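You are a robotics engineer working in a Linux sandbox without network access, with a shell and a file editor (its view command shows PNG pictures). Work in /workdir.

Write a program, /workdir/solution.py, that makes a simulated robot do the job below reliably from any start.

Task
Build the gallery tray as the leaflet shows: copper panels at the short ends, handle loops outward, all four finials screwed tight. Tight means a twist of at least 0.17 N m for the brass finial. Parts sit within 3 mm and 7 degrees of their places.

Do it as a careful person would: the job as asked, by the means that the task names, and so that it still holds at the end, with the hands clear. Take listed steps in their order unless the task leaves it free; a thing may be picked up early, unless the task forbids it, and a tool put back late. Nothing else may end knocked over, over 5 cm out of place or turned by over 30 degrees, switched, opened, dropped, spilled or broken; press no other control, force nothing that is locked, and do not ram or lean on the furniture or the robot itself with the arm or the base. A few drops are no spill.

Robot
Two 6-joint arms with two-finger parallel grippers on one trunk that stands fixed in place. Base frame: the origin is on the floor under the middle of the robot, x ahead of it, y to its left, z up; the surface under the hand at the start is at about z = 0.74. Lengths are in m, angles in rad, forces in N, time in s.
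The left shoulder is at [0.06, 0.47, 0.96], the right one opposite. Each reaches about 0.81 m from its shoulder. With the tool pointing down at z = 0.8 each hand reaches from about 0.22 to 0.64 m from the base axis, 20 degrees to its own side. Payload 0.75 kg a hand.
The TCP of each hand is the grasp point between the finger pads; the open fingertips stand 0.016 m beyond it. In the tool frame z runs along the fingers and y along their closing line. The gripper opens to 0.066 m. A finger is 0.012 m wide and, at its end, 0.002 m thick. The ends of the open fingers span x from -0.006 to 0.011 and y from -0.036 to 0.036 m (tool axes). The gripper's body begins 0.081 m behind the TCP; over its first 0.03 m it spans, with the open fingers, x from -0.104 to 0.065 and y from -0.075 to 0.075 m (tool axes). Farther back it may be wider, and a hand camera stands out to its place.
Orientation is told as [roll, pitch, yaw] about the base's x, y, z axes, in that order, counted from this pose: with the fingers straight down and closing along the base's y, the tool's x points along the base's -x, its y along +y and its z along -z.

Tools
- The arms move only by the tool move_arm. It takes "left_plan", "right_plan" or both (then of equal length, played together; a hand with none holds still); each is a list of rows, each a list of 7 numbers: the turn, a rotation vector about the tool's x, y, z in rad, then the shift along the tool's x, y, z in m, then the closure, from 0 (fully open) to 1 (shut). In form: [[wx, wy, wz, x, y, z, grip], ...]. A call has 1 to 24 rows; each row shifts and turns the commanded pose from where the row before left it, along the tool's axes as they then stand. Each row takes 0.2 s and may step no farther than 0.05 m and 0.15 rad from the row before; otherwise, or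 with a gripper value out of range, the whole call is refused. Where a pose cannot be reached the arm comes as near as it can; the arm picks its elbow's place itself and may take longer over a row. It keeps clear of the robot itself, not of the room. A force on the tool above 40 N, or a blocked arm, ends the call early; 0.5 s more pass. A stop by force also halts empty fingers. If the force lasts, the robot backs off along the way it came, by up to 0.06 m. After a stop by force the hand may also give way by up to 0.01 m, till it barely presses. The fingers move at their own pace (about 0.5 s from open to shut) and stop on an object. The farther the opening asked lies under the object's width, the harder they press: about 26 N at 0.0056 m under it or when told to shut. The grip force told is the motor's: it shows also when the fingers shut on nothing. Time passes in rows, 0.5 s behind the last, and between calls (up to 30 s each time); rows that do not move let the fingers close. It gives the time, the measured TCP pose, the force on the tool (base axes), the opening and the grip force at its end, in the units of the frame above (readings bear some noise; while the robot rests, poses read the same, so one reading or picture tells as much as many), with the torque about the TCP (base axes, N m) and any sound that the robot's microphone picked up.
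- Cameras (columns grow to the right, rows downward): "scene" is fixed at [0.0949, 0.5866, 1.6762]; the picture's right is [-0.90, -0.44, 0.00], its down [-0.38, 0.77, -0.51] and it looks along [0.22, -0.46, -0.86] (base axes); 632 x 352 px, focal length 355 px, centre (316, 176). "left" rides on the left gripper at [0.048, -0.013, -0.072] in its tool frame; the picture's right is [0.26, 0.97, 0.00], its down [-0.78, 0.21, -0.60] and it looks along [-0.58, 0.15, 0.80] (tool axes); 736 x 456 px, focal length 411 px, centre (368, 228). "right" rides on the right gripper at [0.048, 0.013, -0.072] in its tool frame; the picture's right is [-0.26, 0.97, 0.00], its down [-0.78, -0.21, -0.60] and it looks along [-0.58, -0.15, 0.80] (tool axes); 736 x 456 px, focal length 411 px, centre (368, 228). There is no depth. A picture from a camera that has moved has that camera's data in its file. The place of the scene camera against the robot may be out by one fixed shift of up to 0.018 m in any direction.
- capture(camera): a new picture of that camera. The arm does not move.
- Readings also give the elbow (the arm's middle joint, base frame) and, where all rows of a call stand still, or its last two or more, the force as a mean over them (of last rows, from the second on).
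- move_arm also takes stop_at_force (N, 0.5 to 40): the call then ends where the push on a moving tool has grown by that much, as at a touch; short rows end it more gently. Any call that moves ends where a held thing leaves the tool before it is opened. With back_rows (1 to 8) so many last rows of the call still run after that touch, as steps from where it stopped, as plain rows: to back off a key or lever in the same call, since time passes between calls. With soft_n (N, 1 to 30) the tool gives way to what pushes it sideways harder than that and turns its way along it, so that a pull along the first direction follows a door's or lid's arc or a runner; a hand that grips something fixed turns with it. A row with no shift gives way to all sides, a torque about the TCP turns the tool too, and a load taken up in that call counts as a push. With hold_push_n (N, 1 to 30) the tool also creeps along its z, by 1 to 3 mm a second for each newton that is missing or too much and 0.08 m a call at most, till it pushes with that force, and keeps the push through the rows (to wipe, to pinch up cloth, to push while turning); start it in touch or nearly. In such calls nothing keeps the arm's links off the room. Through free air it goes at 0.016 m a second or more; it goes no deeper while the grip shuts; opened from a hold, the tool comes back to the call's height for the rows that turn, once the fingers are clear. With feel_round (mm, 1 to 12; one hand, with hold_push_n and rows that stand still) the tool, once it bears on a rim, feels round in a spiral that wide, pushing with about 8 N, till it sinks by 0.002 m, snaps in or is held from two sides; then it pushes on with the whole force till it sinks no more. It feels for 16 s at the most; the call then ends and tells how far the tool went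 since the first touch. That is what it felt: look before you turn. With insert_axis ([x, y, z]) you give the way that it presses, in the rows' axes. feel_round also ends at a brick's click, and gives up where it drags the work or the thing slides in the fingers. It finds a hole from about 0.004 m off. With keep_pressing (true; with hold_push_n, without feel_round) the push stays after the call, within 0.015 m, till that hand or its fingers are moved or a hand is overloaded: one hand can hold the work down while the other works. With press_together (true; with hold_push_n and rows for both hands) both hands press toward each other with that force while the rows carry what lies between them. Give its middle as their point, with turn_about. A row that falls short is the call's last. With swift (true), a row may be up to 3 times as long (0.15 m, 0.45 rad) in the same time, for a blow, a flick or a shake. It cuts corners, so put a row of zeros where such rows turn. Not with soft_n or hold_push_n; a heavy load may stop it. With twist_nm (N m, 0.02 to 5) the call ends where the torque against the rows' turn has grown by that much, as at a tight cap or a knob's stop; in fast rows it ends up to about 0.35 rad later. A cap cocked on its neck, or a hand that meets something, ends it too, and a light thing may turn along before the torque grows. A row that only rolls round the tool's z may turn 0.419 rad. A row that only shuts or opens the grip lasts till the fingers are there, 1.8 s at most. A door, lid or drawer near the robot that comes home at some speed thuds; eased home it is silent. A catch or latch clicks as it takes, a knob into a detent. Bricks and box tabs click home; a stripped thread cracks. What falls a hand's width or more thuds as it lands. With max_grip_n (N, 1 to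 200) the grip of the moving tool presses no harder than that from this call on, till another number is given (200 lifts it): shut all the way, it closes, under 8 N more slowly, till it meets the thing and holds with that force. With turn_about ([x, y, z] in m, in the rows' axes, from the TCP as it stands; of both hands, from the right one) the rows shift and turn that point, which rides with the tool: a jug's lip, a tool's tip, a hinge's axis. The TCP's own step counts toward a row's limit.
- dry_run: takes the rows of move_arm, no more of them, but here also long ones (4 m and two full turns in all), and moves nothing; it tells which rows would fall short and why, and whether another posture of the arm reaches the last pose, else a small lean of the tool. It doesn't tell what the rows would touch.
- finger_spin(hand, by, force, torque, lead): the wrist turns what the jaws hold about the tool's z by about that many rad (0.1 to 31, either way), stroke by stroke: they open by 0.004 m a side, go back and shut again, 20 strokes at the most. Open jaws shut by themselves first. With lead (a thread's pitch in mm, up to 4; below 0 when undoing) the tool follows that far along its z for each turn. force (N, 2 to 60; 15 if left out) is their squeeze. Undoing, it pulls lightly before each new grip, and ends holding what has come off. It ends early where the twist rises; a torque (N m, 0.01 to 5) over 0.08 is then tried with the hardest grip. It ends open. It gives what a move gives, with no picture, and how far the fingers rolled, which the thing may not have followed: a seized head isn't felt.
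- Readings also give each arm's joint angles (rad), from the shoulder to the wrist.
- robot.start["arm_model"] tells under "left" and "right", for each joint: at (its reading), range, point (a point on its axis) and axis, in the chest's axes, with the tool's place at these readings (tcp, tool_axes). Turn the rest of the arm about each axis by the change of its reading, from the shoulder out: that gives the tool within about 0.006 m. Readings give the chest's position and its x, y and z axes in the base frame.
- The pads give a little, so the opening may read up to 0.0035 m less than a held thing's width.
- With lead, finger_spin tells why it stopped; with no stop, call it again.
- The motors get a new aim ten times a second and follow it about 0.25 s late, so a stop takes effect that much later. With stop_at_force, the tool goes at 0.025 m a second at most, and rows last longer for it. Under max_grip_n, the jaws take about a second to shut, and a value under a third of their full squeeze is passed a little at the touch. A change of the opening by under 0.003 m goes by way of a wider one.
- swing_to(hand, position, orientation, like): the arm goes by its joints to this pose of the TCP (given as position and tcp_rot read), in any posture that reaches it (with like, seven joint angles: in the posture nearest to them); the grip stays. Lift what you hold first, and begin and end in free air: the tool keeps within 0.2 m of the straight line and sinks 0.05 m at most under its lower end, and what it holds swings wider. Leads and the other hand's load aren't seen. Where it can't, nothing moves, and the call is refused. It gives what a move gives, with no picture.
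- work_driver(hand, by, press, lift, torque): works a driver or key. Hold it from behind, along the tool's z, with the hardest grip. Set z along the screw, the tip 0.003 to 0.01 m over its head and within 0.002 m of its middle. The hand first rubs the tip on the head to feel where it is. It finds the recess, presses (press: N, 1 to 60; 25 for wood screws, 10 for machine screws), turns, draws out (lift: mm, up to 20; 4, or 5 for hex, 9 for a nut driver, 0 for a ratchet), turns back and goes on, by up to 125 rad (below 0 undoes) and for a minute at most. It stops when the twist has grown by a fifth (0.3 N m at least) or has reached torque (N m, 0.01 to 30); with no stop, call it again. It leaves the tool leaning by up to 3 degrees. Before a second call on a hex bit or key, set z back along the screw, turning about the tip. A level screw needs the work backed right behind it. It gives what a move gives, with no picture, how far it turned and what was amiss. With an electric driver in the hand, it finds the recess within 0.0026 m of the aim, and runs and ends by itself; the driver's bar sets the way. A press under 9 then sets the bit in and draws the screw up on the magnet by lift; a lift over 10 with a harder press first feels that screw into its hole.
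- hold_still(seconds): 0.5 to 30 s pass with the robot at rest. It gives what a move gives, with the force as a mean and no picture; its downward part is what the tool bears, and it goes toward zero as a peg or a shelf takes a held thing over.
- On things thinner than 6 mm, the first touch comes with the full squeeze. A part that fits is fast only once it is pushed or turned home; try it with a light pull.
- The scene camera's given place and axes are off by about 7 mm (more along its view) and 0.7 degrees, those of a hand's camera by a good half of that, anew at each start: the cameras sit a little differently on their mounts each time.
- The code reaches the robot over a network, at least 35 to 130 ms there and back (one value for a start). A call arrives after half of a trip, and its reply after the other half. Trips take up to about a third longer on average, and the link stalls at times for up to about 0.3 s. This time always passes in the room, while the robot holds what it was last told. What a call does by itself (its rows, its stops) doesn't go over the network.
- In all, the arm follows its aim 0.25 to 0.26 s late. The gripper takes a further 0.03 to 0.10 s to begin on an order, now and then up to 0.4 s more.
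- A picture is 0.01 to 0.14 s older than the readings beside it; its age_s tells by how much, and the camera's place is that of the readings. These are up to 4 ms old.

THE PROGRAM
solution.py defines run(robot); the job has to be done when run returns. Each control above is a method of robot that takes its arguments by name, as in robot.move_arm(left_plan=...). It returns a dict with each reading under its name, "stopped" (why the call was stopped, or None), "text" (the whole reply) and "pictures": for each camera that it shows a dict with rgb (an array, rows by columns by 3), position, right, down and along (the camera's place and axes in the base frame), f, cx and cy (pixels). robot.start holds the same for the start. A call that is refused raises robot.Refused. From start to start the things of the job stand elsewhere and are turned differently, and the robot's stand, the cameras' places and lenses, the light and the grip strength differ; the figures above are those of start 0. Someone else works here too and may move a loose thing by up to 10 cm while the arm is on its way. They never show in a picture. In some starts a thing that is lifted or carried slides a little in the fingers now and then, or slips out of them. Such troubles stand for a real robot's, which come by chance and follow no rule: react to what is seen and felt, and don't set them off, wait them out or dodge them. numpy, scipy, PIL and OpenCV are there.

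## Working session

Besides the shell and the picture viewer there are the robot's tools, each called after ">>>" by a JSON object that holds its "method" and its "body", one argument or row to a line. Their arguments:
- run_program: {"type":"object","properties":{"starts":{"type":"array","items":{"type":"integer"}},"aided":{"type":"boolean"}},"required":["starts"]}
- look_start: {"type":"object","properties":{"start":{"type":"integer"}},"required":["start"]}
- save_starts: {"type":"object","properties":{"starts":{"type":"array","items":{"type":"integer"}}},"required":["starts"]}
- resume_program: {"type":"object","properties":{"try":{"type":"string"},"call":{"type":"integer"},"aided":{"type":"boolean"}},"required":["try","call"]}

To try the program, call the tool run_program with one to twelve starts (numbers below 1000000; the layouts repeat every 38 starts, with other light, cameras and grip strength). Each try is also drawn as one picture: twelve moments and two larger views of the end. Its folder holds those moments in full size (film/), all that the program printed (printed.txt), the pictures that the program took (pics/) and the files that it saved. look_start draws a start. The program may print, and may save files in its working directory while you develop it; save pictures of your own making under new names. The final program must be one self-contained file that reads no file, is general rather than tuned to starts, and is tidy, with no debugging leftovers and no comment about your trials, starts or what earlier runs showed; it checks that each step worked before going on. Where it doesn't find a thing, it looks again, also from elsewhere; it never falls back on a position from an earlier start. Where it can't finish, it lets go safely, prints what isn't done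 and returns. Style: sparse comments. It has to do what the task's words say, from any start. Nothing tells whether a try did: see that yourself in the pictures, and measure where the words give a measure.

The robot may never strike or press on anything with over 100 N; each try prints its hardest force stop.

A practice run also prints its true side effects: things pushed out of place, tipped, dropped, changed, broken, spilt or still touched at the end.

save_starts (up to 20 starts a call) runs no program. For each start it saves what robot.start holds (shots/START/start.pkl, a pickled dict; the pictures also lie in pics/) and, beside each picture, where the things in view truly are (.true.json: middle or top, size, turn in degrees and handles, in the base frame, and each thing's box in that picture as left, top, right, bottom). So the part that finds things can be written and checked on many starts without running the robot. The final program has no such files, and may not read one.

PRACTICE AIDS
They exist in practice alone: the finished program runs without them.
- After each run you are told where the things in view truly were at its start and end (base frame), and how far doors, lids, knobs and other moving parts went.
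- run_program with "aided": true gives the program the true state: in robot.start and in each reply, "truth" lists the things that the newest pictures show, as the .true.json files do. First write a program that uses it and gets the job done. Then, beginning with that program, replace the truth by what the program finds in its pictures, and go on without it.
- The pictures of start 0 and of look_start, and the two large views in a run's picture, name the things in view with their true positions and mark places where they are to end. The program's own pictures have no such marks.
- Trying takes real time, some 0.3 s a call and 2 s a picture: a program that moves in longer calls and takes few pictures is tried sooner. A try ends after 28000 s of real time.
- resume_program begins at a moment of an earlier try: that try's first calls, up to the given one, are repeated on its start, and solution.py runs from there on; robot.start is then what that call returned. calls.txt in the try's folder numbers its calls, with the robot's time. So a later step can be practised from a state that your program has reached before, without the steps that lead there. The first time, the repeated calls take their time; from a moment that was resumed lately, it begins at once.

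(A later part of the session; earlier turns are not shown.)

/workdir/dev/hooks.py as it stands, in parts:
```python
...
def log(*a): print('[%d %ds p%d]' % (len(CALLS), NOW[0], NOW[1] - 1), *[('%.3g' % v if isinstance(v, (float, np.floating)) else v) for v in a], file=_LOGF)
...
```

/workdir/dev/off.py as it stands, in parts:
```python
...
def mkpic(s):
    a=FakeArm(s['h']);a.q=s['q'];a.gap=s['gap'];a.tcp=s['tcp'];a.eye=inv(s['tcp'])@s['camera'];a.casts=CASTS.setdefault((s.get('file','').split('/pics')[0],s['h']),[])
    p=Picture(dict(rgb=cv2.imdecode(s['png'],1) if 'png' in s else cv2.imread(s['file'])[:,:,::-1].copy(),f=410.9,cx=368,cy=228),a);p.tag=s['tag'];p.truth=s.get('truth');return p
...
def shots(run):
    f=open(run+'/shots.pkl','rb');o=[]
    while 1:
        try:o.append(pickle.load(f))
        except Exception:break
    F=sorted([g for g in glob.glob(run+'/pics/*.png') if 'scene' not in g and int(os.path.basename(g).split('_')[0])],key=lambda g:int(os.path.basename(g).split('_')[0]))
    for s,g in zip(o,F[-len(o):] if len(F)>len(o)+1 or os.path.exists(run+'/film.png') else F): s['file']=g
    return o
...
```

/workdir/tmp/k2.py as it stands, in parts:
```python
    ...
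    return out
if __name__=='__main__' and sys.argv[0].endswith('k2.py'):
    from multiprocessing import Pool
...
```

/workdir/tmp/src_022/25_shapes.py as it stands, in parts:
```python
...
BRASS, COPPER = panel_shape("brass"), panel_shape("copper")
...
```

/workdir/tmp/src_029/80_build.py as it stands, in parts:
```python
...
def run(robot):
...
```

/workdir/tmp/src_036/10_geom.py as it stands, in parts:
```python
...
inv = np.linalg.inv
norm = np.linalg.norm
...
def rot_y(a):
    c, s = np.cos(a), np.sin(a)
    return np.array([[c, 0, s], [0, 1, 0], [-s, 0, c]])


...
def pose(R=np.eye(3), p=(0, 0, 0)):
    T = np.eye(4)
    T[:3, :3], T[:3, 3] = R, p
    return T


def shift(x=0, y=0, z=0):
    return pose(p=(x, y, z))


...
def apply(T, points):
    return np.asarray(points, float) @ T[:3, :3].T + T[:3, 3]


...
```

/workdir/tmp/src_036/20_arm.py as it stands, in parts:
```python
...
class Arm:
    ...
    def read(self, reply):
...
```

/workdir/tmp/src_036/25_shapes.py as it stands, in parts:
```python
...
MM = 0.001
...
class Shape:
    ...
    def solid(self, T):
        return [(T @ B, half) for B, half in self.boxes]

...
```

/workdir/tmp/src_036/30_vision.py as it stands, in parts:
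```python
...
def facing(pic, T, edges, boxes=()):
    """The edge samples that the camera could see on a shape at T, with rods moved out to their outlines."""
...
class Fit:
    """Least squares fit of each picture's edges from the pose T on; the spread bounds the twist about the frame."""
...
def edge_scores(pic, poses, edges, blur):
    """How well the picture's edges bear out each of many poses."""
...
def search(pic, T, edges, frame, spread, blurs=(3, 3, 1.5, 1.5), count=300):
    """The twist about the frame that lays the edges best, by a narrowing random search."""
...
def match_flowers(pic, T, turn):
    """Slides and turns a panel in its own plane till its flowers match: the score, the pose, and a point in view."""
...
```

View /workdir/tmp/a.png

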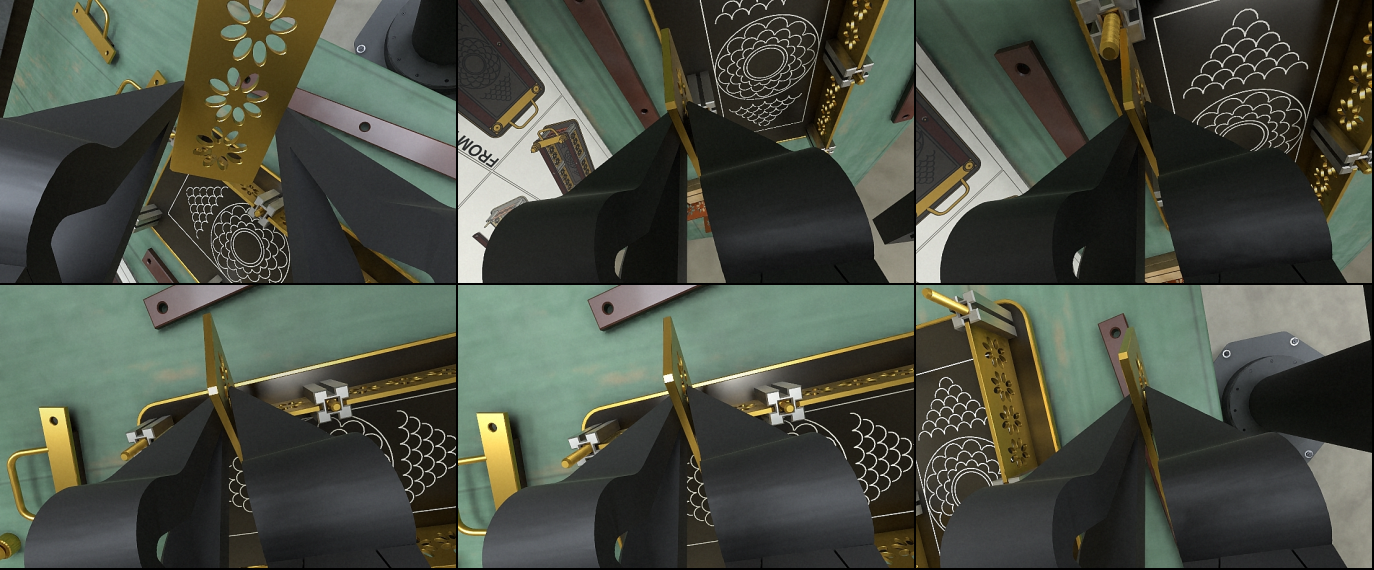

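```bash
cd /workdir && cat src/20_arm.py | sed -n 45,330p; cat src/60_job.py
```

```text
        self.q = inverse(self.shoulder, self.reading)
        self.gap = reply[n + "_finger_gap"]
        self.force = np.array(reply[n + "_ft_force"])
        self.twist = -np.dot(reply[n + "_torque"], R[:, 2])
        self.reply = reply

    def true_pose(self, q):
        return self.foot @ forward(self.shoulder, q + self.offsets)

    @property
    def tcp(self):
        return self.true_pose(self.q)

    def motors(self, T):
        return inverse(self.shoulder, self.to_foot @ T) - self.offsets

    def stretch(self, T):
        return norm((self.to_foot @ T)[:3] @ [0, 0, -HAND, 1] - self.shoulder)

    def reaches(self, T, spare=0.0):
        if not 0.13 < self.stretch(T) < REACH - spare:
            return False
        q = self.motors(T)
        return bool((q > Q_MIN).all() and (q < Q_MAX).all())

    def command(self, q):
        self.trend = np.clip(self.trend + (q - self.goal) / REVERSAL, -1, 1)
        self.goal = q
        ask = q + SAG * gravity(q) + FRICTION * self.trend + self.trim
        return forward(self.shoulder, np.clip(ask, Q_MIN - 0.07, Q_MAX + [0, 0.02, 0.07, 0.07, 0.07, 0.07]))

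    def send(self, aims):
        rows = []
        for T in aims:
            n = int(max(apart(self.aim, T) / 0.0495, angle(self.aim, T) / 0.149)) + 1
            for step in [blend(self.aim, T, (i + 1) / n) for i in range(n)]:
                rows.append([*untwist(inv(self.aim) @ step).tolist(), float(self.grip)])
                self.aim = step
        for i in range(0, len(rows), 24):
            self.read(self.robot.move_arm(**{self.name + "_plan": rows[i:i + 24]}))
            if self.reply["stopped"]:
                break
        if self.reply["stopped"] or apart(self.tcp, self.true_pose(self.goal)) > 0.03:
            self.lose_step()
            raise Failed(self.reply["stopped"] or f"the {self.name} arm fell short")
        if "out of reach" in self.reply["text"]:
            self.lose_step()

    def lose_step(self):
        self.aim, self.goal, self.in_step = self.reading, self.q, False
        self.trend, self.trim = np.zeros(6), -SAG * gravity(self.q)

    def get_in_step(self, T=None):
        """An absolute move in free air, after which the commanded pose is known again."""
        self.trim = self.trim / 2 * self.in_step
        aim = self.command(self.goal if T is None else self.motors(T))
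        turn = Rotation.from_matrix(aim[:3, :3] @ DOWN).as_euler("xyz")
        try:
            self.read(self.robot.swing_to(hand=self.name, position=aim[:3, 3].tolist(), orientation=turn.tolist(),
                                          like=self.reply[self.name + "_joint angles"]))
            self.aim, self.in_step = aim, True
            if self.reply["stopped"]:
                self.lose_step()
        except self.robot.Refused:
            self.send([aim])

    def follow(self, poses):
        self.send([self.command(self.motors(T)) for T in poses])

    def line(self, T, step=0.02, start=None):
        A = self.true_pose(self.goal) if start is None else start
        n = int(max(apart(A, T) / step, angle(A, T) / 0.12)) + 1
        return [blend(A, T, (i + 1) / n) for i in range(n)]

    def move(self, T, step=0.02):
        self.follow(self.line(T, step))

    def arc(self, A, B):
        """Poses from A to B by way of the joints, never lower than the straight line."""
        a, b = self.motors(A), self.motors(B)
        path, last = [], A
        for u in np.linspace(0, 1, 241)[1:-1]:
            T = self.true_pose(a + u * (b - a))
            T[2, 3] = max(T[2, 3], A[2, 3] + u * (B[2, 3] - A[2, 3]))
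            if apart(last, T) > 0.035 or angle(last, T) > 0.115:
                path.append(T)
                last = T
        return path + [B]

    def ease(self, T, step=0.01):
        """A short move in free air; what it misses by trims the moves that follow."""
        poses, self.goal = self.line(T, step), self.q
        self.follow(poses)
        self.trim = np.clip(self.trim + 0.35 * (self.goal - self.q), -0.012, 0.012)
        log('    ease', (self.tcp - T)[:3, 3] * 1e3, (self.q - self.goal) * 1e3, self.trim * 1e3)

    def drag(self, step):
        """A slow move against friction; what the joints lag by is added to their aim."""
        trim, poses = self.trim, self.line(shift(*step) @ self.true_pose(self.goal), 0.003)
        for T in poses:
            self.follow([T])
            log('    drag', (self.tcp - T)[:3, 3] * 1e3, self.trim * 1e3, self.force)
            if norm(self.force) > 30:
                break
            self.trim = np.clip(self.trim + 0.6 * (self.goal - self.q), -0.08, 0.08)
        self.trim, self.goal = trim, self.q
        self.follow([self.tcp])

    def spread(self, gap):
        """Sets the opening for the next move."""
        self.grip = float(np.clip(1 - gap / OPEN, 0, 1))

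    def fingers(self, gap):
        self.spread(gap)
        self.send([self.aim])

    def holds(self):
        return max(0.001, self.grasp.width - 0.0035) < self.gap < self.grasp.width + 0.002

    def check_grip(self):
        if not self.holds():
            raise Failed(f"the {self.part.shape.name} is not in the fingers")

    def seize(self, part, grasp, T):
        """Shuts the fingers on the part at T; it lines up with the pads."""
        self.fingers(0)
        miss = untwist(inv(self.tcp) @ T @ grasp.pose)
        log('    gap', self.gap * 1e3, miss * 1e3)
        self.part, self.grasp = part, grasp
        self.hold = self.first_hold = twist(miss * [0, 1, 0, 1, 0, 1]) @ inv(grasp.pose)
        self.check_grip()

    def release(self):
        self.part = None
        with suppress(Failed):
            self.fingers(self.grasp.opening if self.holds() else self.gap + 0.005)

    @contextmanager
    def attempt(self, T):
        """Notes where a step fails, so that later plans shun that pose. A slip says nothing against it."""
        loaded = self.part
        try:
            yield
        except Failed:
            if not loaded or self.holds():
                self.setbacks.append(T)
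            raise

    def roll(self, turn, step=0.41, **limits):
        """Sets the fingers, then turns the last joint alone; returns why it was stopped, if it was."""
        n = int(np.ceil(abs(turn) / step))
        rows = [[0, 0, float(turn) / n if i else 0, 0, 0, 0, self.grip] for i in range(n + 1)]
        self.read(self.robot.move_arm(**{self.name + "_plan": rows}, **limits))
        self.aim, self.goal = self.aim @ flat(0, 0, 0, turn), self.goal + np.r_[0, 0, 0, 0, 0, turn]
        if self.reply["stopped"]:
            self.lose_step()
        return self.reply["stopped"]

    def look(self):
        time.sleep(0.35)  # lets the arm come to rest
        data = self.robot.capture(camera=self.name)["pictures"][self.name]
        self.reading = shift(*-self.camera_bias) @ camera_pose(data) @ inv(self.mount)
        self.q = inverse(self.shoulder, self.reading)
        return Picture(data, self)


# ---------------------------------------------------------------- getting about and looking

def parked(arm):
    return tool((0.32, 0.48 * arm.side, 0.95))


class Workplace:
    def __init__(self, robot):
        self.robot = robot
        self.arms = [Arm(robot, "left"), Arm(robot, "right")]
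        self.scene = None
        self.busy = None

    def rise(self, arm):
        """Straight up till the hand and its load are over everything, drawing in where the reach ends."""
        T = arm.true_pose(arm.goal)
        low = arm.part.shape.heights(T @ arm.hold)[0] if arm.part else T[2, 3] - 0.02
        if low < TRAVEL_HEIGHT - 0.005:
            top = hover(T, T[2, 3] - low)
            while arm.stretch(top) > REACH:
                top = shift(*0.01 * (arm.shoulder - top[:3, 3])[:2]) @ top
            arm.follow(arm.line(blend(T, top, 0.4), 0.01) + arm.line(top, 0.02, blend(T, top, 0.4)))
        if not arm.in_step:
            arm.get_in_step()

    def travel(self, arm, T):
        if self.busy not in (None, arm):
            self.travel(self.busy, parked(self.busy))
        self.busy = arm
        self.rise(arm)
        boxes = PLATFORM + (self.scene.boxes(arm.part) if self.scene else [])
        arm.follow(clear_way(arm, arm.true_pose(arm.goal), T, boxes))

    def look_at(self, point, arm=None, **options):
        """A picture of a point, by that arm if it can take one; or None."""
        view = arm and view_of([arm], point, self.scene, **options) or view_of(self.arms, point, self.scene, **options)
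        if not view:
            return None
        arm, T = view
        self.rise(arm)
        arm.spread(0 if arm.part else OPEN)
        self.travel(arm, T)
        return arm.look()

    def calibrate(self):
        for arm in self.arms:
            arm.get_in_step(parked(arm))
        calibration, pics = Calibration(self.arms), []
        for arm in self.arms:
            for dx, dy in (0, 0), (0.04, -0.08), (0.04, 0.08), (-0.05, -0.08), (-0.05, 0.08), (0, -0.16), (0, 0.16):
                centre = calibration.tray()[:3, 3] if calibration.views else np.array([0.42, 0, TABLE])
                self.travel(arm, view_pose(arm, centre + [dx, dy, 0], 0.33, -arm.side * 70 * DEG, 20 * DEG, row=140))
                if calibration.add(arm.look()):
                    break
            else:
                raise Failed("the tray was not found")
            for T in calibration_poses(arm, calibration.tray()[:3, 3]):
                self.travel(arm, T)
                pics.append(arm.look())
                calibration.add(pics[-1])
        log('calibrated', len(calibration.views), calibration.cost, calibration.x[36:] * 1e3, calibration.x[:6] * 1e3, calibration.x[18:24] * 1e3)
        for pic in pics:
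            pic.place()
        self.scene = Scene(calibration.tray())
        self.calx = calibration.x  # DEV
        return pics

    def sweep(self, points):
        """Pictures that together show the table round all these points."""
        pics = []
        for point in points:
            square = point + 0.055 * SQUARE
            if not any(norm(pic.camera[:3, 3] - point) < 0.36 and pic.shows(square).all()
                       and not pic.hidden(square, self.scene.screens()).any() for pic in pics):
                pic = self.look_at(point, size=0.055)
                if pic:
                    pics.append(pic)
                    yield pic

    def table_points(self):
        rows = [grid((255, 380, 505, 630)[::1 - 2 * (i % 2)], [y], [20]) for i, y in enumerate(range(-540, 541, 120))]
        return np.vstack(rows) + [0, self.scene.tray[1, 3] / 2, TABLE]

    def survey(self):
        pics = self.calibrate()
        scene = self.scene
        for y in 0.1, -0.1:
            pics += filter(None, [self.look_at(scene.tray[:3, 3] + [0.22, y, 0], self.arms[1], distance=0.4)])
        leaflet = find_leaflet(pics, scene.tray)
        if leaflet is not None:
            scene.leaflet = leaflet_box(leaflet)
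        close = list(self.sweep(p for p in self.table_points() if not scene.over_tray(p)))
        scene.gather(pics + close, [seen for pic in close for shape in SLOTS for seen in scene.sight(pic, shape)])
        scene.find_rack()
        log('leaflet', None if leaflet is None else (leaflet[:2, 3] * 1e3, yaw_of(leaflet) / DEG), len(close), {s.name: scene.missing(s) for s in SLOTS})
        pickle.dump(dict(tray=scene.tray, leaflet=scene.leaflet, rack=scene.rack, x=self.calx, parts=[(p.shape.name, p.pose, p.score) for p in scene.parts]), open('scene.pkl', 'wb'))  # DEV
```

```bash
cd /workdir && grep -n "def match_flowers" -B22 -A42 src/30_vision.py; cat dev/off.py | head -70; grep -n "FLOWER" src/*.py
```

```text
363-    for fit in fits:
364-        fit.worth = fit.surplus * colour(fit.pose[None], 0.7)[0] * (1 if leaning else 1.15)
365-        if shape in PANELS:
366-            fit.worth *= np.clip((max(match_flowers(pic, fit.pose, 0)[0] for pic in hints) - 0.11) / 0.15, 0, 2)
367-    return max(fits, key=lambda fit: fit.worth, default=None)
368-
369-
370-def without_mean(image, weight):
371-    blurred, share = (cv2.GaussianBlur(v, (0, 0), 12) for v in (image * weight, weight))
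372-    return (image - blurred / (share + 1e-3)) * weight
373-
374-
375-@cache
376-def flower_pattern():
377-    """The openings in a panel's face, in cells of 0.4 mm."""
378-    x, z = np.meshgrid(np.arange(-165, 166) * 0.4, np.arange(-70, 71) * 0.4)
379-    w = x % 25 - 12.5 + 1j * z
380-    w = np.abs(w) * np.exp(1j * (np.angle(w) % (PI / 4) - PI / 8))
381-    petals = ((np.hypot((w.real - 7.9) / 3.9, w.imag / 2.1) < 1) & (np.abs(x) < 50)).astype(np.float32)
382-    return without_mean(cv2.GaussianBlur(petals, (0, 0), 1), np.ones_like(petals))
383-
384-
385:def match_flowers(pic, T, turn):
386-    """Slides and turns a panel in its own plane till its flowers match: the score, the pose, and a point in view."""
387-    side = np.sign(apply(inv(T), pic.camera[:3, 3])[1])
388-    face, half, cell = T @ pose(rot_x(-PI / 2), (0, 0.0015 * side, 0.0195)), np.array([0.066, 0.028]), 0.0004
389-    light = pic.from_above(np.log(pic.soft + 15), face, half, cell)
390-    clear = cv2.erode(pic.from_above(pic.clear.astype(np.float32), face, half, cell), np.ones((5, 5))) > 0.99
391-    if clear[35:105].sum() < 500:
392-        return 0, T, T[:3, 3]
393-    change = norm(light - np.median(light[35:105][clear[35:105]], 0), axis=2)
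394-    seen = without_mean(change / (change + 0.25), clear.astype(np.float32))
395-    pivot, pattern, found = np.array([np.median(np.nonzero(clear)[1]), 70]), flower_pattern(), []
396-    about = face @ shift(*pivot * cell - half)
397-    for a in np.arange(-turn, turn + 0.001, 0.015):
398-        turned = cv2.warpAffine(pattern, cv2.getRotationMatrix2D(pivot, -a / DEG, 1), pattern.shape[::-1])
399-        _, score, _, where = cv2.minMaxLoc(cv2.matchTemplate(np.pad(seen, 28), turned, cv2.TM_CCORR))
400-        found.append((score * (1 - 0.5 * min(abs(a), 0.05)), flat(*np.subtract(where, 28) * cell, 0, a)))
401-    score, step = max(found, key=first)
402-    return score / norm(seen) / max(5, norm(pattern * clear)), about @ step @ inv(about) @ T, about[:3, 3]
import pickle,sys,glob,os
exec(''.join(open(f).read() for f in sorted(glob.glob('/workdir/src/*.py'))))
np.set_printoptions(precision=2, suppress=True, linewidth=200)
def wrap(a,period=2*PI): return (a+period/2)%period-period/2
class FakeArm:
    def __init__(s,name): s.name=name; s.side=1 if name=='left' else -1
    def true_pose(s,q): return s.tcp
    lens=410.9,np.array([367.5,227.5]),np.array([736,456])
CASTS={}
def mkpic(s):
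    a=FakeArm(s['h']);a.q=s['q'];a.gap=s['gap'];a.tcp=s['tcp'];a.eye=inv(s['tcp'])@s['camera'];a.casts=CASTS.setdefault((s.get('file','').split('/pics')[0],s['h']),[])
    p=Picture(dict(rgb=cv2.imdecode(s['png'],1) if 'png' in s else cv2.imread(s['file'])[:,:,::-1].copy(),f=410.9,cx=368,cy=228),a);p.tag=s['tag'];p.truth=s.get('truth');return p
def rect(p,F,half,cell,step=0.005):
    im=np.ascontiguousarray(p.from_above(p.rgb,F,half,cell)[:,:,::-1]); o=im.copy()
    for ax in (0,1):
        n=int(half[ax]/step)
        for k in range(-n,n+1):
            c=int(round((k*step+half[ax])/cell))
            if ax==0: cv2.line(o,(c,0),(c,9999),(0,0,255),1); cv2.putText(im,'%g'%round(k*step*1e3,1),(c+1,10),0,.35,(255,255,0),1);cv2.putText(o,'%g'%round(k*step*1e3,1),(c+1,10),0,.35,(255,255,0),1)
            else: cv2.line(o,(0,c),(9999,c),(0,0,255),1); cv2.putText(im,'%g'%round(k*step*1e3,1),(0,c-1),0,.35,(255,255,0),1);cv2.putText(o,'%g'%round(k*step*1e3,1),(0,c-1),0,.35,(255,255,0),1)
    return cv2.addWeighted(im,.7,o,.3,0)
def hs(ims):
    H=max(i.shape[0] for i in ims); return np.hstack([np.pad(i,((0,H-i.shape[0]),(0,2),(0,0))) for i in ims])
def vs(ims):
    H=max(i.shape[1] for i in ims); return np.vstack([np.pad(i,((0,2),(0,H-i.shape[1]),(0,0))) for i in ims])
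def ray(p,uv): d=p.camera[:3,:3]@np.r_[(np.array(uv)-p.centre)/p.f,1]; return p.camera[:3,3],d/norm(d)
def tri(obs):
    A=np.zeros((3,3));b=np.zeros(3)
    for p,uv in obs:
        o,d=ray(p,uv);M=np.eye(3)-np.outer(d,d);A+=M;b+=M@o
    X=np.linalg.solve(A,b);return X,[norm(np.cross(X-ray(p,uv)[0],ray(p,uv)[1]))*1e3 for p,uv in obs]
def onz(p,uv,z): o,d=ray(p,uv); return o+d*(z-o[2])/d[2]
def calls(run):
    f=open(run+'/calls.pkl','rb');o=[]
    while 1:
        try:o.append(pickle.load(f))
        except Exception:return o
class FakeRobot:
    def __init__(s,start): s.start=start
def draw(p,T,edges,im=None,col=(0,0,255),sc=1):
    if im is None: im=cv2.resize(np.ascontiguousarray(p.rgb[:,:,::-1]),None,fx=sc,fy=sc,interpolation=cv2.INTER_CUBIC)
    for u in p.project(apply(inv(p.camera)@T,edges[:,:3])):
        if abs(u).max()<3000: cv2.circle(im,tuple(np.round(((u+.5)*sc-.5)*16).astype(int)),14,col,-1,cv2.LINE_AA,4)
    return im
SH={s.name:s for s in SLOTS}
def shots(run):
    f=open(run+'/shots.pkl','rb');o=[]
    while 1:
        try:o.append(pickle.load(f))
        except Exception:break
    F=sorted([g for g in glob.glob(run+'/pics/*.png') if 'scene' not in g and int(os.path.basename(g).split('_')[0])],key=lambda g:int(os.path.basename(g).split('_')[0]))
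    for s,g in zip(o,F[-len(o):] if len(F)>len(o)+1 or os.path.exists(run+'/film.png') else F): s['file']=g
    return o
def log(*a): print(*a)
def load(run):
    d=pickle.load(open(run+'/scene.pkl','rb'));R=FakeRobot(pickle.load(open(run+'/calls.pkl','rb')));arms=[Arm(R,'left'),Arm(R,'right')]
    for i,a in enumerate(arms): a.calibrate(d['x'][18*i:18*i+18])
    sc=Scene(d['tray']);sc.leaflet=d['leaflet'];sc.rack=d['rack']
    for n,T,s in d['parts']: sc.parts.append(Part(SH[n],T));sc.parts[-1].score=s;sc.footing=np.vstack([sc.footing,apply(T,SH[n].corners)])
    return arms,sc
def top(sc,truth=(),k=400):
    im=np.full((int(.7*k),int(1.4*k),3),255,np.uint8);px=lambda P:np.c_[(.7-P[:,1])*k,(.82-P[:,0])*k].astype(np.int32);C=grid(*[(-1000,1000)]*3)
    def bx(b,col): cv2.polylines(im,[cv2.convexHull(px(apply(b[0],C*b[1])))],True,col,1)
    for b in PLATFORM+sc.rack+TRAY.solid(sc.tray): bx(b,(90,90,90))
    T,h=sc.leaflet;cv2.polylines(im,[px(apply(T,[(-.1,h[1],-.1),(-.1,-h[1],-.1),(-.1,-h[1],.2),(-.1,h[1],.2)]))],True,(200,0,200),1)
    for p in sc.parts:
        for b in p.shape.solid(p.pose): bx(b,{'steel':(255,0,0),'brass':(0,160,200),'copper':(0,0,255),'wood':(0,60,100)}[p.shape.colour])
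        cv2.putText(im,'%.1f'%getattr(p,'score',0),tuple(px(p.middle[None])[0]+[5,-3]),0,.3,(0,0,0),1)
    for t in truth: cv2.circle(im,tuple(px(np.array([t['centre']]))[0]),2,(0,200,0),-1)
    return im
```

```bash
cd /workdir && cat > tmp/h1.py <<'EOF'
import re,glob,collections
import numpy as np
st=collections.defaultdict(list)
for f in sorted(glob.glob('runs/0[23]*_start*/log.txt')):
    cur=None
    for l in open(f):
        m=re.search(r'MOVE (\w+ panel) \S+ (left|right) .* t(-?\d+) x(-?\d+) w(\d+)/(\d+)',l)
        if 'MOVE' in l: cur=(int(m[4]),int(m[6])) if m and m[5]=='3' else None; t=m and int(m[3])
        m2=re.search(r'^\[(\d+) .*p(\d+)\]\s+load (\S+) \[(.*)\]\s*$',l)
        if cur and m2:
            v=[float(x) for x in m2[4].split()]
            st[cur].append((float(m2[3]),v[1],v[3],v[5],f.split('/')[1],int(m2[1]),int(m2[2]),t))
for k in sorted(st):
    a=np.array([x[:4] for x in st[k]])
    print(k,len(a),'score',np.percentile(a[:,0],[5,50]).round(2),'turn>100',(abs(a[:,1])>100).sum(), sorted({(x[4],x[7]) for x in st[k] if abs(x[1])>100})[:14])
EOF
python3 tmp/h1.py; grep -n "def log_move" -A16 dev/hooks.py
```

```text
(-48, 11) 2 score [0.37 0.45] turn>100 0 []
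(-32, 11) 12 score [0.23 0.32] turn>100 2 [('030_start1160', 40)]
(-30, 21) 126 score [0.16 0.28] turn>100 54 [('030_start1167', 10), ('030_start1190', 0), ('030_start1193', 10), ('030_start1204', 0), ('036_start1221', 20), ('036_start1224', 10), ('036_start1227', 0), ('036_start1233', 0), ('036_start1248', 10)]
(-16, 11) 4 score [0.45 0.54] turn>100 0 []
(-15, 21) 356 score [0.13 0.48] turn>100 60 [('022_start139', 38), ('023_start1038', 30), ('023_start162', 30), ('023_start168', -30), ('027_start241', 10), ('028_start1160', 38), ('029_start1150', 30), ('029_start1150', 38), ('029_start1160', 38), ('030_start1160', 10), ('030_start1196', 38), ('036_start1216', 38), ('036_start1224', -20), ('036_start1224', 0)]
(0, 11) 10 score [0.22 0.38] turn>100 0 []
(0, 21) 998 score [0.14 0.52] turn>100 196 [('022_start122', 0), ('022_start139', 0), ('023_start152', 0), ('023_start169', -10), ('023_start175', -30), ('027_start1106', 0), ('027_start1118', 0), ('027_start228', 0), ('027_start229', 0), ('027_start231', -10), ('027_start231', 0), ('028_start1143', 0), ('028_start1150', -30), ('028_start1154', 0)]
(15, 21) 103 score [0.13 0.38] turn>100 35 [('022_start1028', -10), ('023_start1054', 0), ('036_start1218', 0), ('036_start1224', 0)]
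(16, 11) 2 score [0.32 0.35] turn>100 0 []
(30, 21) 17 score [0.21 0.42] turn>100 0 []
42:def log_move(b,m):
43-    if m.cost==np.inf: log('NOMOVE',m.part.shape.name,m.part.middle*1e3)
44-    elif isinstance(m,Slide): log('MOVE',m.part.shape.name,m.cost,m.arm.name,m.part.middle*1e3,'SLIDE',(m.part.pose@m.touch)[:3,2]*10,m.touch[:3,3]*1e3,m.step*1e3)
45-    else: g=m.grasp;log('MOVE',m.part.shape.name,m.cost,m.arm.name,m.part.middle*1e3,m.place()[:3,3]*1e3,'t%d x%d w%d/%d'%(g.tilt,g.x,g.width*1e3,g.opening*1e3),'EDGE' if g.leeway else 'RELAY'*(m.slot is None))
46-START=int(os.getcwd().split('start')[-1].split('_')[0]) if 'start' in os.getcwd() else 0
47-def resume(robot, run, call):
48-    first = pickle.load(open('/workdir/runs/%s/calls.pkl' % run, 'rb'))
49-    now, robot.start = robot.start, first; b = Builder(robot)
50-    for a in b.arms:
51-        a.read(now); a.read(b.robot.move_arm(**{a.name + '_plan': [[0] * 7]})); a.lose_step()
52-    load_state(b, '/workdir/runs/%s/state_%d.pkl' % (run, call)); return b
53-
54-DROP = [None]; _send = Arm.send
55-def _send2(arm, aims):
56-    if DROP[0] is None or not arm.part: return _send(arm, aims)
57-    P = np.array([arm.aim[:3, 3]] + [T[:3, 3] for T in aims]); s = np.cumsum(norm(np.diff(P, axis=0), axis=1))
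58-    if s[-1] < DROP[0]: DROP[0] -= s[-1]; return _send(arm, aims)
```

```bash
cd /workdir && export OMP_NUM_THREADS=1 && grep -n "def edge_scores" -A14 src/30_vision.py; grep -n "^def facing" -A12 src/30_vision.py; grep -n "^class Fit" -A52 src/30_vision.py; python3 - <<'EOF'
exec(open('dev/off.py').read())
S=shots('runs/036_start1221')
print(S[132].keys()); 
for t in S[132]['truth'] or []:
    if 'panel' in str(t.get('name','')) : print(t)
EOF
```

```text
200:def edge_scores(pic, poses, edges, blur):
201-    """How well the picture's edges bear out each of many poses."""
202-    C = (pic.to_camera @ poses).astype(np.float32)
203-    edges = edges.astype(np.float32)
204-    turn = C[:, :3, :3].transpose(0, 2, 1)
205-    P, along = edges[:, :3] @ turn + C[:, None, :3, 3], edges[:, 3:6] @ turn
206-    eye = -(C[:, None, :3, 3] @ C[:, :3, :3])[:, 0]
207-    front = np.maximum(*[eye @ n.T - (n * edges[:, :3]).sum(1) for n in (edges[:, 6:9], edges[:, 9:12])])
208-    front = front > 0.11 * norm(eye, axis=1)[:, None]
209-    du, dv = (along[..., i] * P[..., 2] - P[..., i] * along[..., 2] for i in (0, 1))
210-    uv = pic.project(P)
211-    found = pic.at(pic.field(blur), uv)
212-    agree = (found[..., 0] * (dv * dv - du * du) - 2 * found[..., 1] * du * dv) / (du * du + dv * dv + 1e-12)
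213-    return (np.where(pic.at(pic.clear, uv), agree, 0.25) * front).sum(1) / (front.sum(1) + 1)
214-
140:def facing(pic, T, edges, boxes=()):
141-    """The edge samples that the camera could see on a shape at T, with rods moved out to their outlines."""
142-    view = apply(inv(T), pic.camera[:3, 3]) - edges[:, :3]
143-    aside = np.cross(edges[:, 3:6], view)
144-    edges = np.c_[edges[:, :3] + aside / norm(aside, axis=1)[:, None] * edges[:, 12:13], edges[:, 3:]]
145-    edges = edges[np.maximum(*[(edges[:, i:i + 3] * view).sum(1) for i in (6, 9)]) > 0.12 * norm(view, axis=1)]
146-    return edges[~pic.hidden(apply(T, edges[:, :3]), boxes)]
147-
148-
149-def nearest_edge(pic, uv, normal, radius, lines):
150-    """Signed pixels from each sample to the nearest bright line or colour step across it."""
151-    offsets = np.arange(-radius - 3, radius + 4)
152-    across = uv[:, None] + normal[:, None] * offsets[:, None]
181:class Fit:
182-    """Least squares fit of each picture's edges from the pose T on; the spread bounds the twist about the frame."""
183-
184-    def __init__(self, edges, T, frame, spread, radii=(3, 2, 1.5, 1.5), x=np.zeros(6)):
185-        rest = inv(frame) @ T
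186-        for radius in radii:
187-            now = frame @ twist(x)
188-            d, J = map(np.concatenate, zip(*[edge_misses(pic, now @ rest, edges[pic], radius, now) for pic in edges]))
189-            w = np.clip(1 - (d / radius) ** 2, 0, 1) ** 2
190-            self.information = J.T @ (J * w[:, None]) + np.diag(1 / spread ** 2)
191-            x = untwist(twist(x) @ twist(np.linalg.solve(self.information, J.T @ (w * d) - x / spread ** 2)))
192-        self.x, self.pose = x, frame @ twist(x) @ rest
193-        self.doubt = np.sqrt(np.diag(inv(self.information)))
194-        self.count = int((np.abs(d) < 0.8).sum())
195-        self.match = self.count / (len(d) + 3)
196-        self.surplus = self.count - len(d) / 3
197-        self.seen = len(d) / max(1, sum(map(len, edges.values())))
198-
199-
200-def edge_scores(pic, poses, edges, blur):
201-    """How well the picture's edges bear out each of many poses."""
202-    C = (pic.to_camera @ poses).astype(np.float32)
203-    edges = edges.astype(np.float32)
204-    turn = C[:, :3, :3].transpose(0, 2, 1)
205-    P, along = edges[:, :3] @ turn + C[:, None, :3, 3], edges[:, 3:6] @ turn
206-    eye = -(C[:, None, :3, 3] @ C[:, :3, :3])[:, 0]
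207-    front = np.maximum(*[eye @ n.T - (n * edges[:, :3]).sum(1) for n in (edges[:, 6:9], edges[:, 9:12])])
208-    front = front > 0.11 * norm(eye, axis=1)[:, None]
209-    du, dv = (along[..., i] * P[..., 2] - P[..., i] * along[..., 2] for i in (0, 1))
210-    uv = pic.project(P)
211-    found = pic.at(pic.field(blur), uv)
212-    agree = (found[..., 0] * (dv * dv - du * du) - 2 * found[..., 1] * du * dv) / (du * du + dv * dv + 1e-12)
213-    return (np.where(pic.at(pic.clear, uv), agree, 0.25) * front).sum(1) / (front.sum(1) + 1)
214-
215-
216-def mark_pixels(pic, poses, marks):
217-    C = (pic.to_camera @ poses).astype(np.float32)
218-    return pic.project(marks.astype(np.float32) @ C[:, :3, :3].transpose(0, 2, 1) + C[:, None, :3, 3])
219-
220-
221-def colour_scores(pic, poses, shape, marks):
222-    """The share of the marks in view that show the shape's colour, for each of many poses."""
223-    uv = mark_pixels(pic, poses, marks)
224-    clear = pic.at(pic.clear, uv)
225-    return (pic.at(pic.colours[shape.colour], uv) & clear).sum(1) / (clear.sum(1) + 0.7)
226-
227-
228-def search(pic, T, edges, frame, spread, blurs=(3, 3, 1.5, 1.5), count=300):
229-    """The twist about the frame that lays the edges best, by a narrowing random search."""
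230-    edges, best = edges[RANDOM.permutation(len(edges))[:160]], np.zeros((1, 6))
231-    for i, blur in enumerate(blurs):
232-        x = np.vstack([best, best[np.arange(count) % len(best)] + RANDOM.normal(size=(count, 6)) * spread * 0.42 ** i])
233-        scores = edge_scores(pic, frame @ twists(x) @ (inv(frame) @ T), edges, blur)
dict_keys(['tag', 'h', 'call', 'camera', 'tcp', 'gap', 'q', 'hold', 'held', 'truth', 'scene', 'file'])
{'name': 'brass panel', 'centre': [0.549, -0.059, 0.866], 'size': [0.112, 0.003, 0.039], 'yaw': 92.0, 'tilt': 0, 'foot_top_z': [0.846, 0.886]}
{'name': 'brass panel', 'centre': [0.418, 0.063, 0.77], 'size': [0.112, 0.003, 0.039], 'yaw': -87.0, 'tilt': 0, 'foot_top_z': [0.75, 0.789]}
{'name': 'brass panel', 'centre': [0.544, 0.067, 0.77], 'size': [0.112, 0.003, 0.039], 'yaw': -88.0, 'tilt': 0, 'foot_top_z': [0.75, 0.789]}
{'name': 'brass panel', 'centre': [0.424, -0.062, 0.77], 'size': [0.112, 0.003, 0.039], 'yaw': -88.0, 'tilt': 0, 'foot_top_z': [0.75, 0.789]}
{'name': 'copper panel', 'centre': [0.55, 0.392, 0.772], 'size': [0.112, 0.003, 0.039], 'yaw': 16.0, 'tilt': 0, 'foot_top_z': [0.752, 0.791]}
{'name': 'copper panel', 'centre': [0.58, 0.288, 0.772], 'size': [0.112, 0.003, 0.039], 'yaw': 16.0, 'tilt': 0, 'foot_top_z': [0.752, 0.791]}
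```

```bash
cd /workdir && export OMP_NUM_THREADS=1 && cat > tmp/h2.py <<'EOF'
exec(open('/workdir/dev/off.py').read())
from multiprocessing import Pool
def work(run):
    try: S=shots(run)
    except Exception: return []
    eps=[];cur=None
    for k,s in enumerate(S):
        ok=s.get('held') and 'panel' in s['held'] and 0.001<s['gap']<0.004 and s.get('truth') and 'file' in s
        if ok:
            if cur is None or cur[-1][1]['h']!=s['h']: cur=[];eps.append(cur)
            cur.append((k,s))
        else: cur=None
    out=[]
    for n,ep in enumerate(eps):
        errs=[]
        for k,s in ep:
            T=s['tcp']@s['hold'];m=apply(T,BRASS.middle)
            c=[t for t in s['truth'] if t['name']==s['held']]
            t=min(c,key=lambda t:norm(m-t['centre'])) if c else None
            s['t']=t if t and norm(m-t['centre'])<0.06 else None
            if s['t']: errs.append(abs(np.degrees(np.arccos(min(1,abs(T[2,2]))))-min(t['tilt'],180-t['tilt'])))
        H=ep[0][1]['hold'];off=apply(H,BRASS.middle)[0]
        if not errs or not(max(errs)>4 or off>0.02 or hash((int(run[-3:].lstrip('art')),n))%14==0): continue
        rows=[]
        for k,s in ep[:5]:
            if not s['t']: continue
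            p=mkpic(s);T=s['tcp']@H;pads=s['tcp']@shift(0.002,0,0.01);C=[]
            for a in np.linspace(-0.84,0.84,15):
                sc,P,_=match_flowers(p,pads@pose(rot_y(a))@inv(pads)@T,0.06)
                e=facing(p,P,BRASS.edges,BRASS.solid(P))
                f=Fit({p:e},P,pads,np.array([10,5,15,0.5,0.4,0.5])*MM)
                C.append((a,sc,inv(s['tcp'])@P,edge_scores(p,P[None],BRASS.edges,3)[0],f.count,f.match))
            rows.append((k,s['tcp'],s['t'],C))
        out.append((run,H,rows))
    return out
if __name__=='__main__':
    runs=sorted(glob.glob('/workdir/runs/036_*')+glob.glob('/workdir/runs/030_*')+glob.glob('/workdir/runs/029_*')+glob.glob('/workdir/runs/028_*')+glob.glob('/workdir/runs/027_*'))
    with Pool(2) as P: R=sum(P.map(work,runs,1),[])
    pickle.dump(R,open('/workdir/tmp/h2.pkl','wb'));print(len(R),sum(len(r[2]) for r in R))
EOF
time timeout 560 python3 tmp/h2.py
```

```text
99 301
real	1m1.072s
user	1m53.636s
sys	0m0.555s
```

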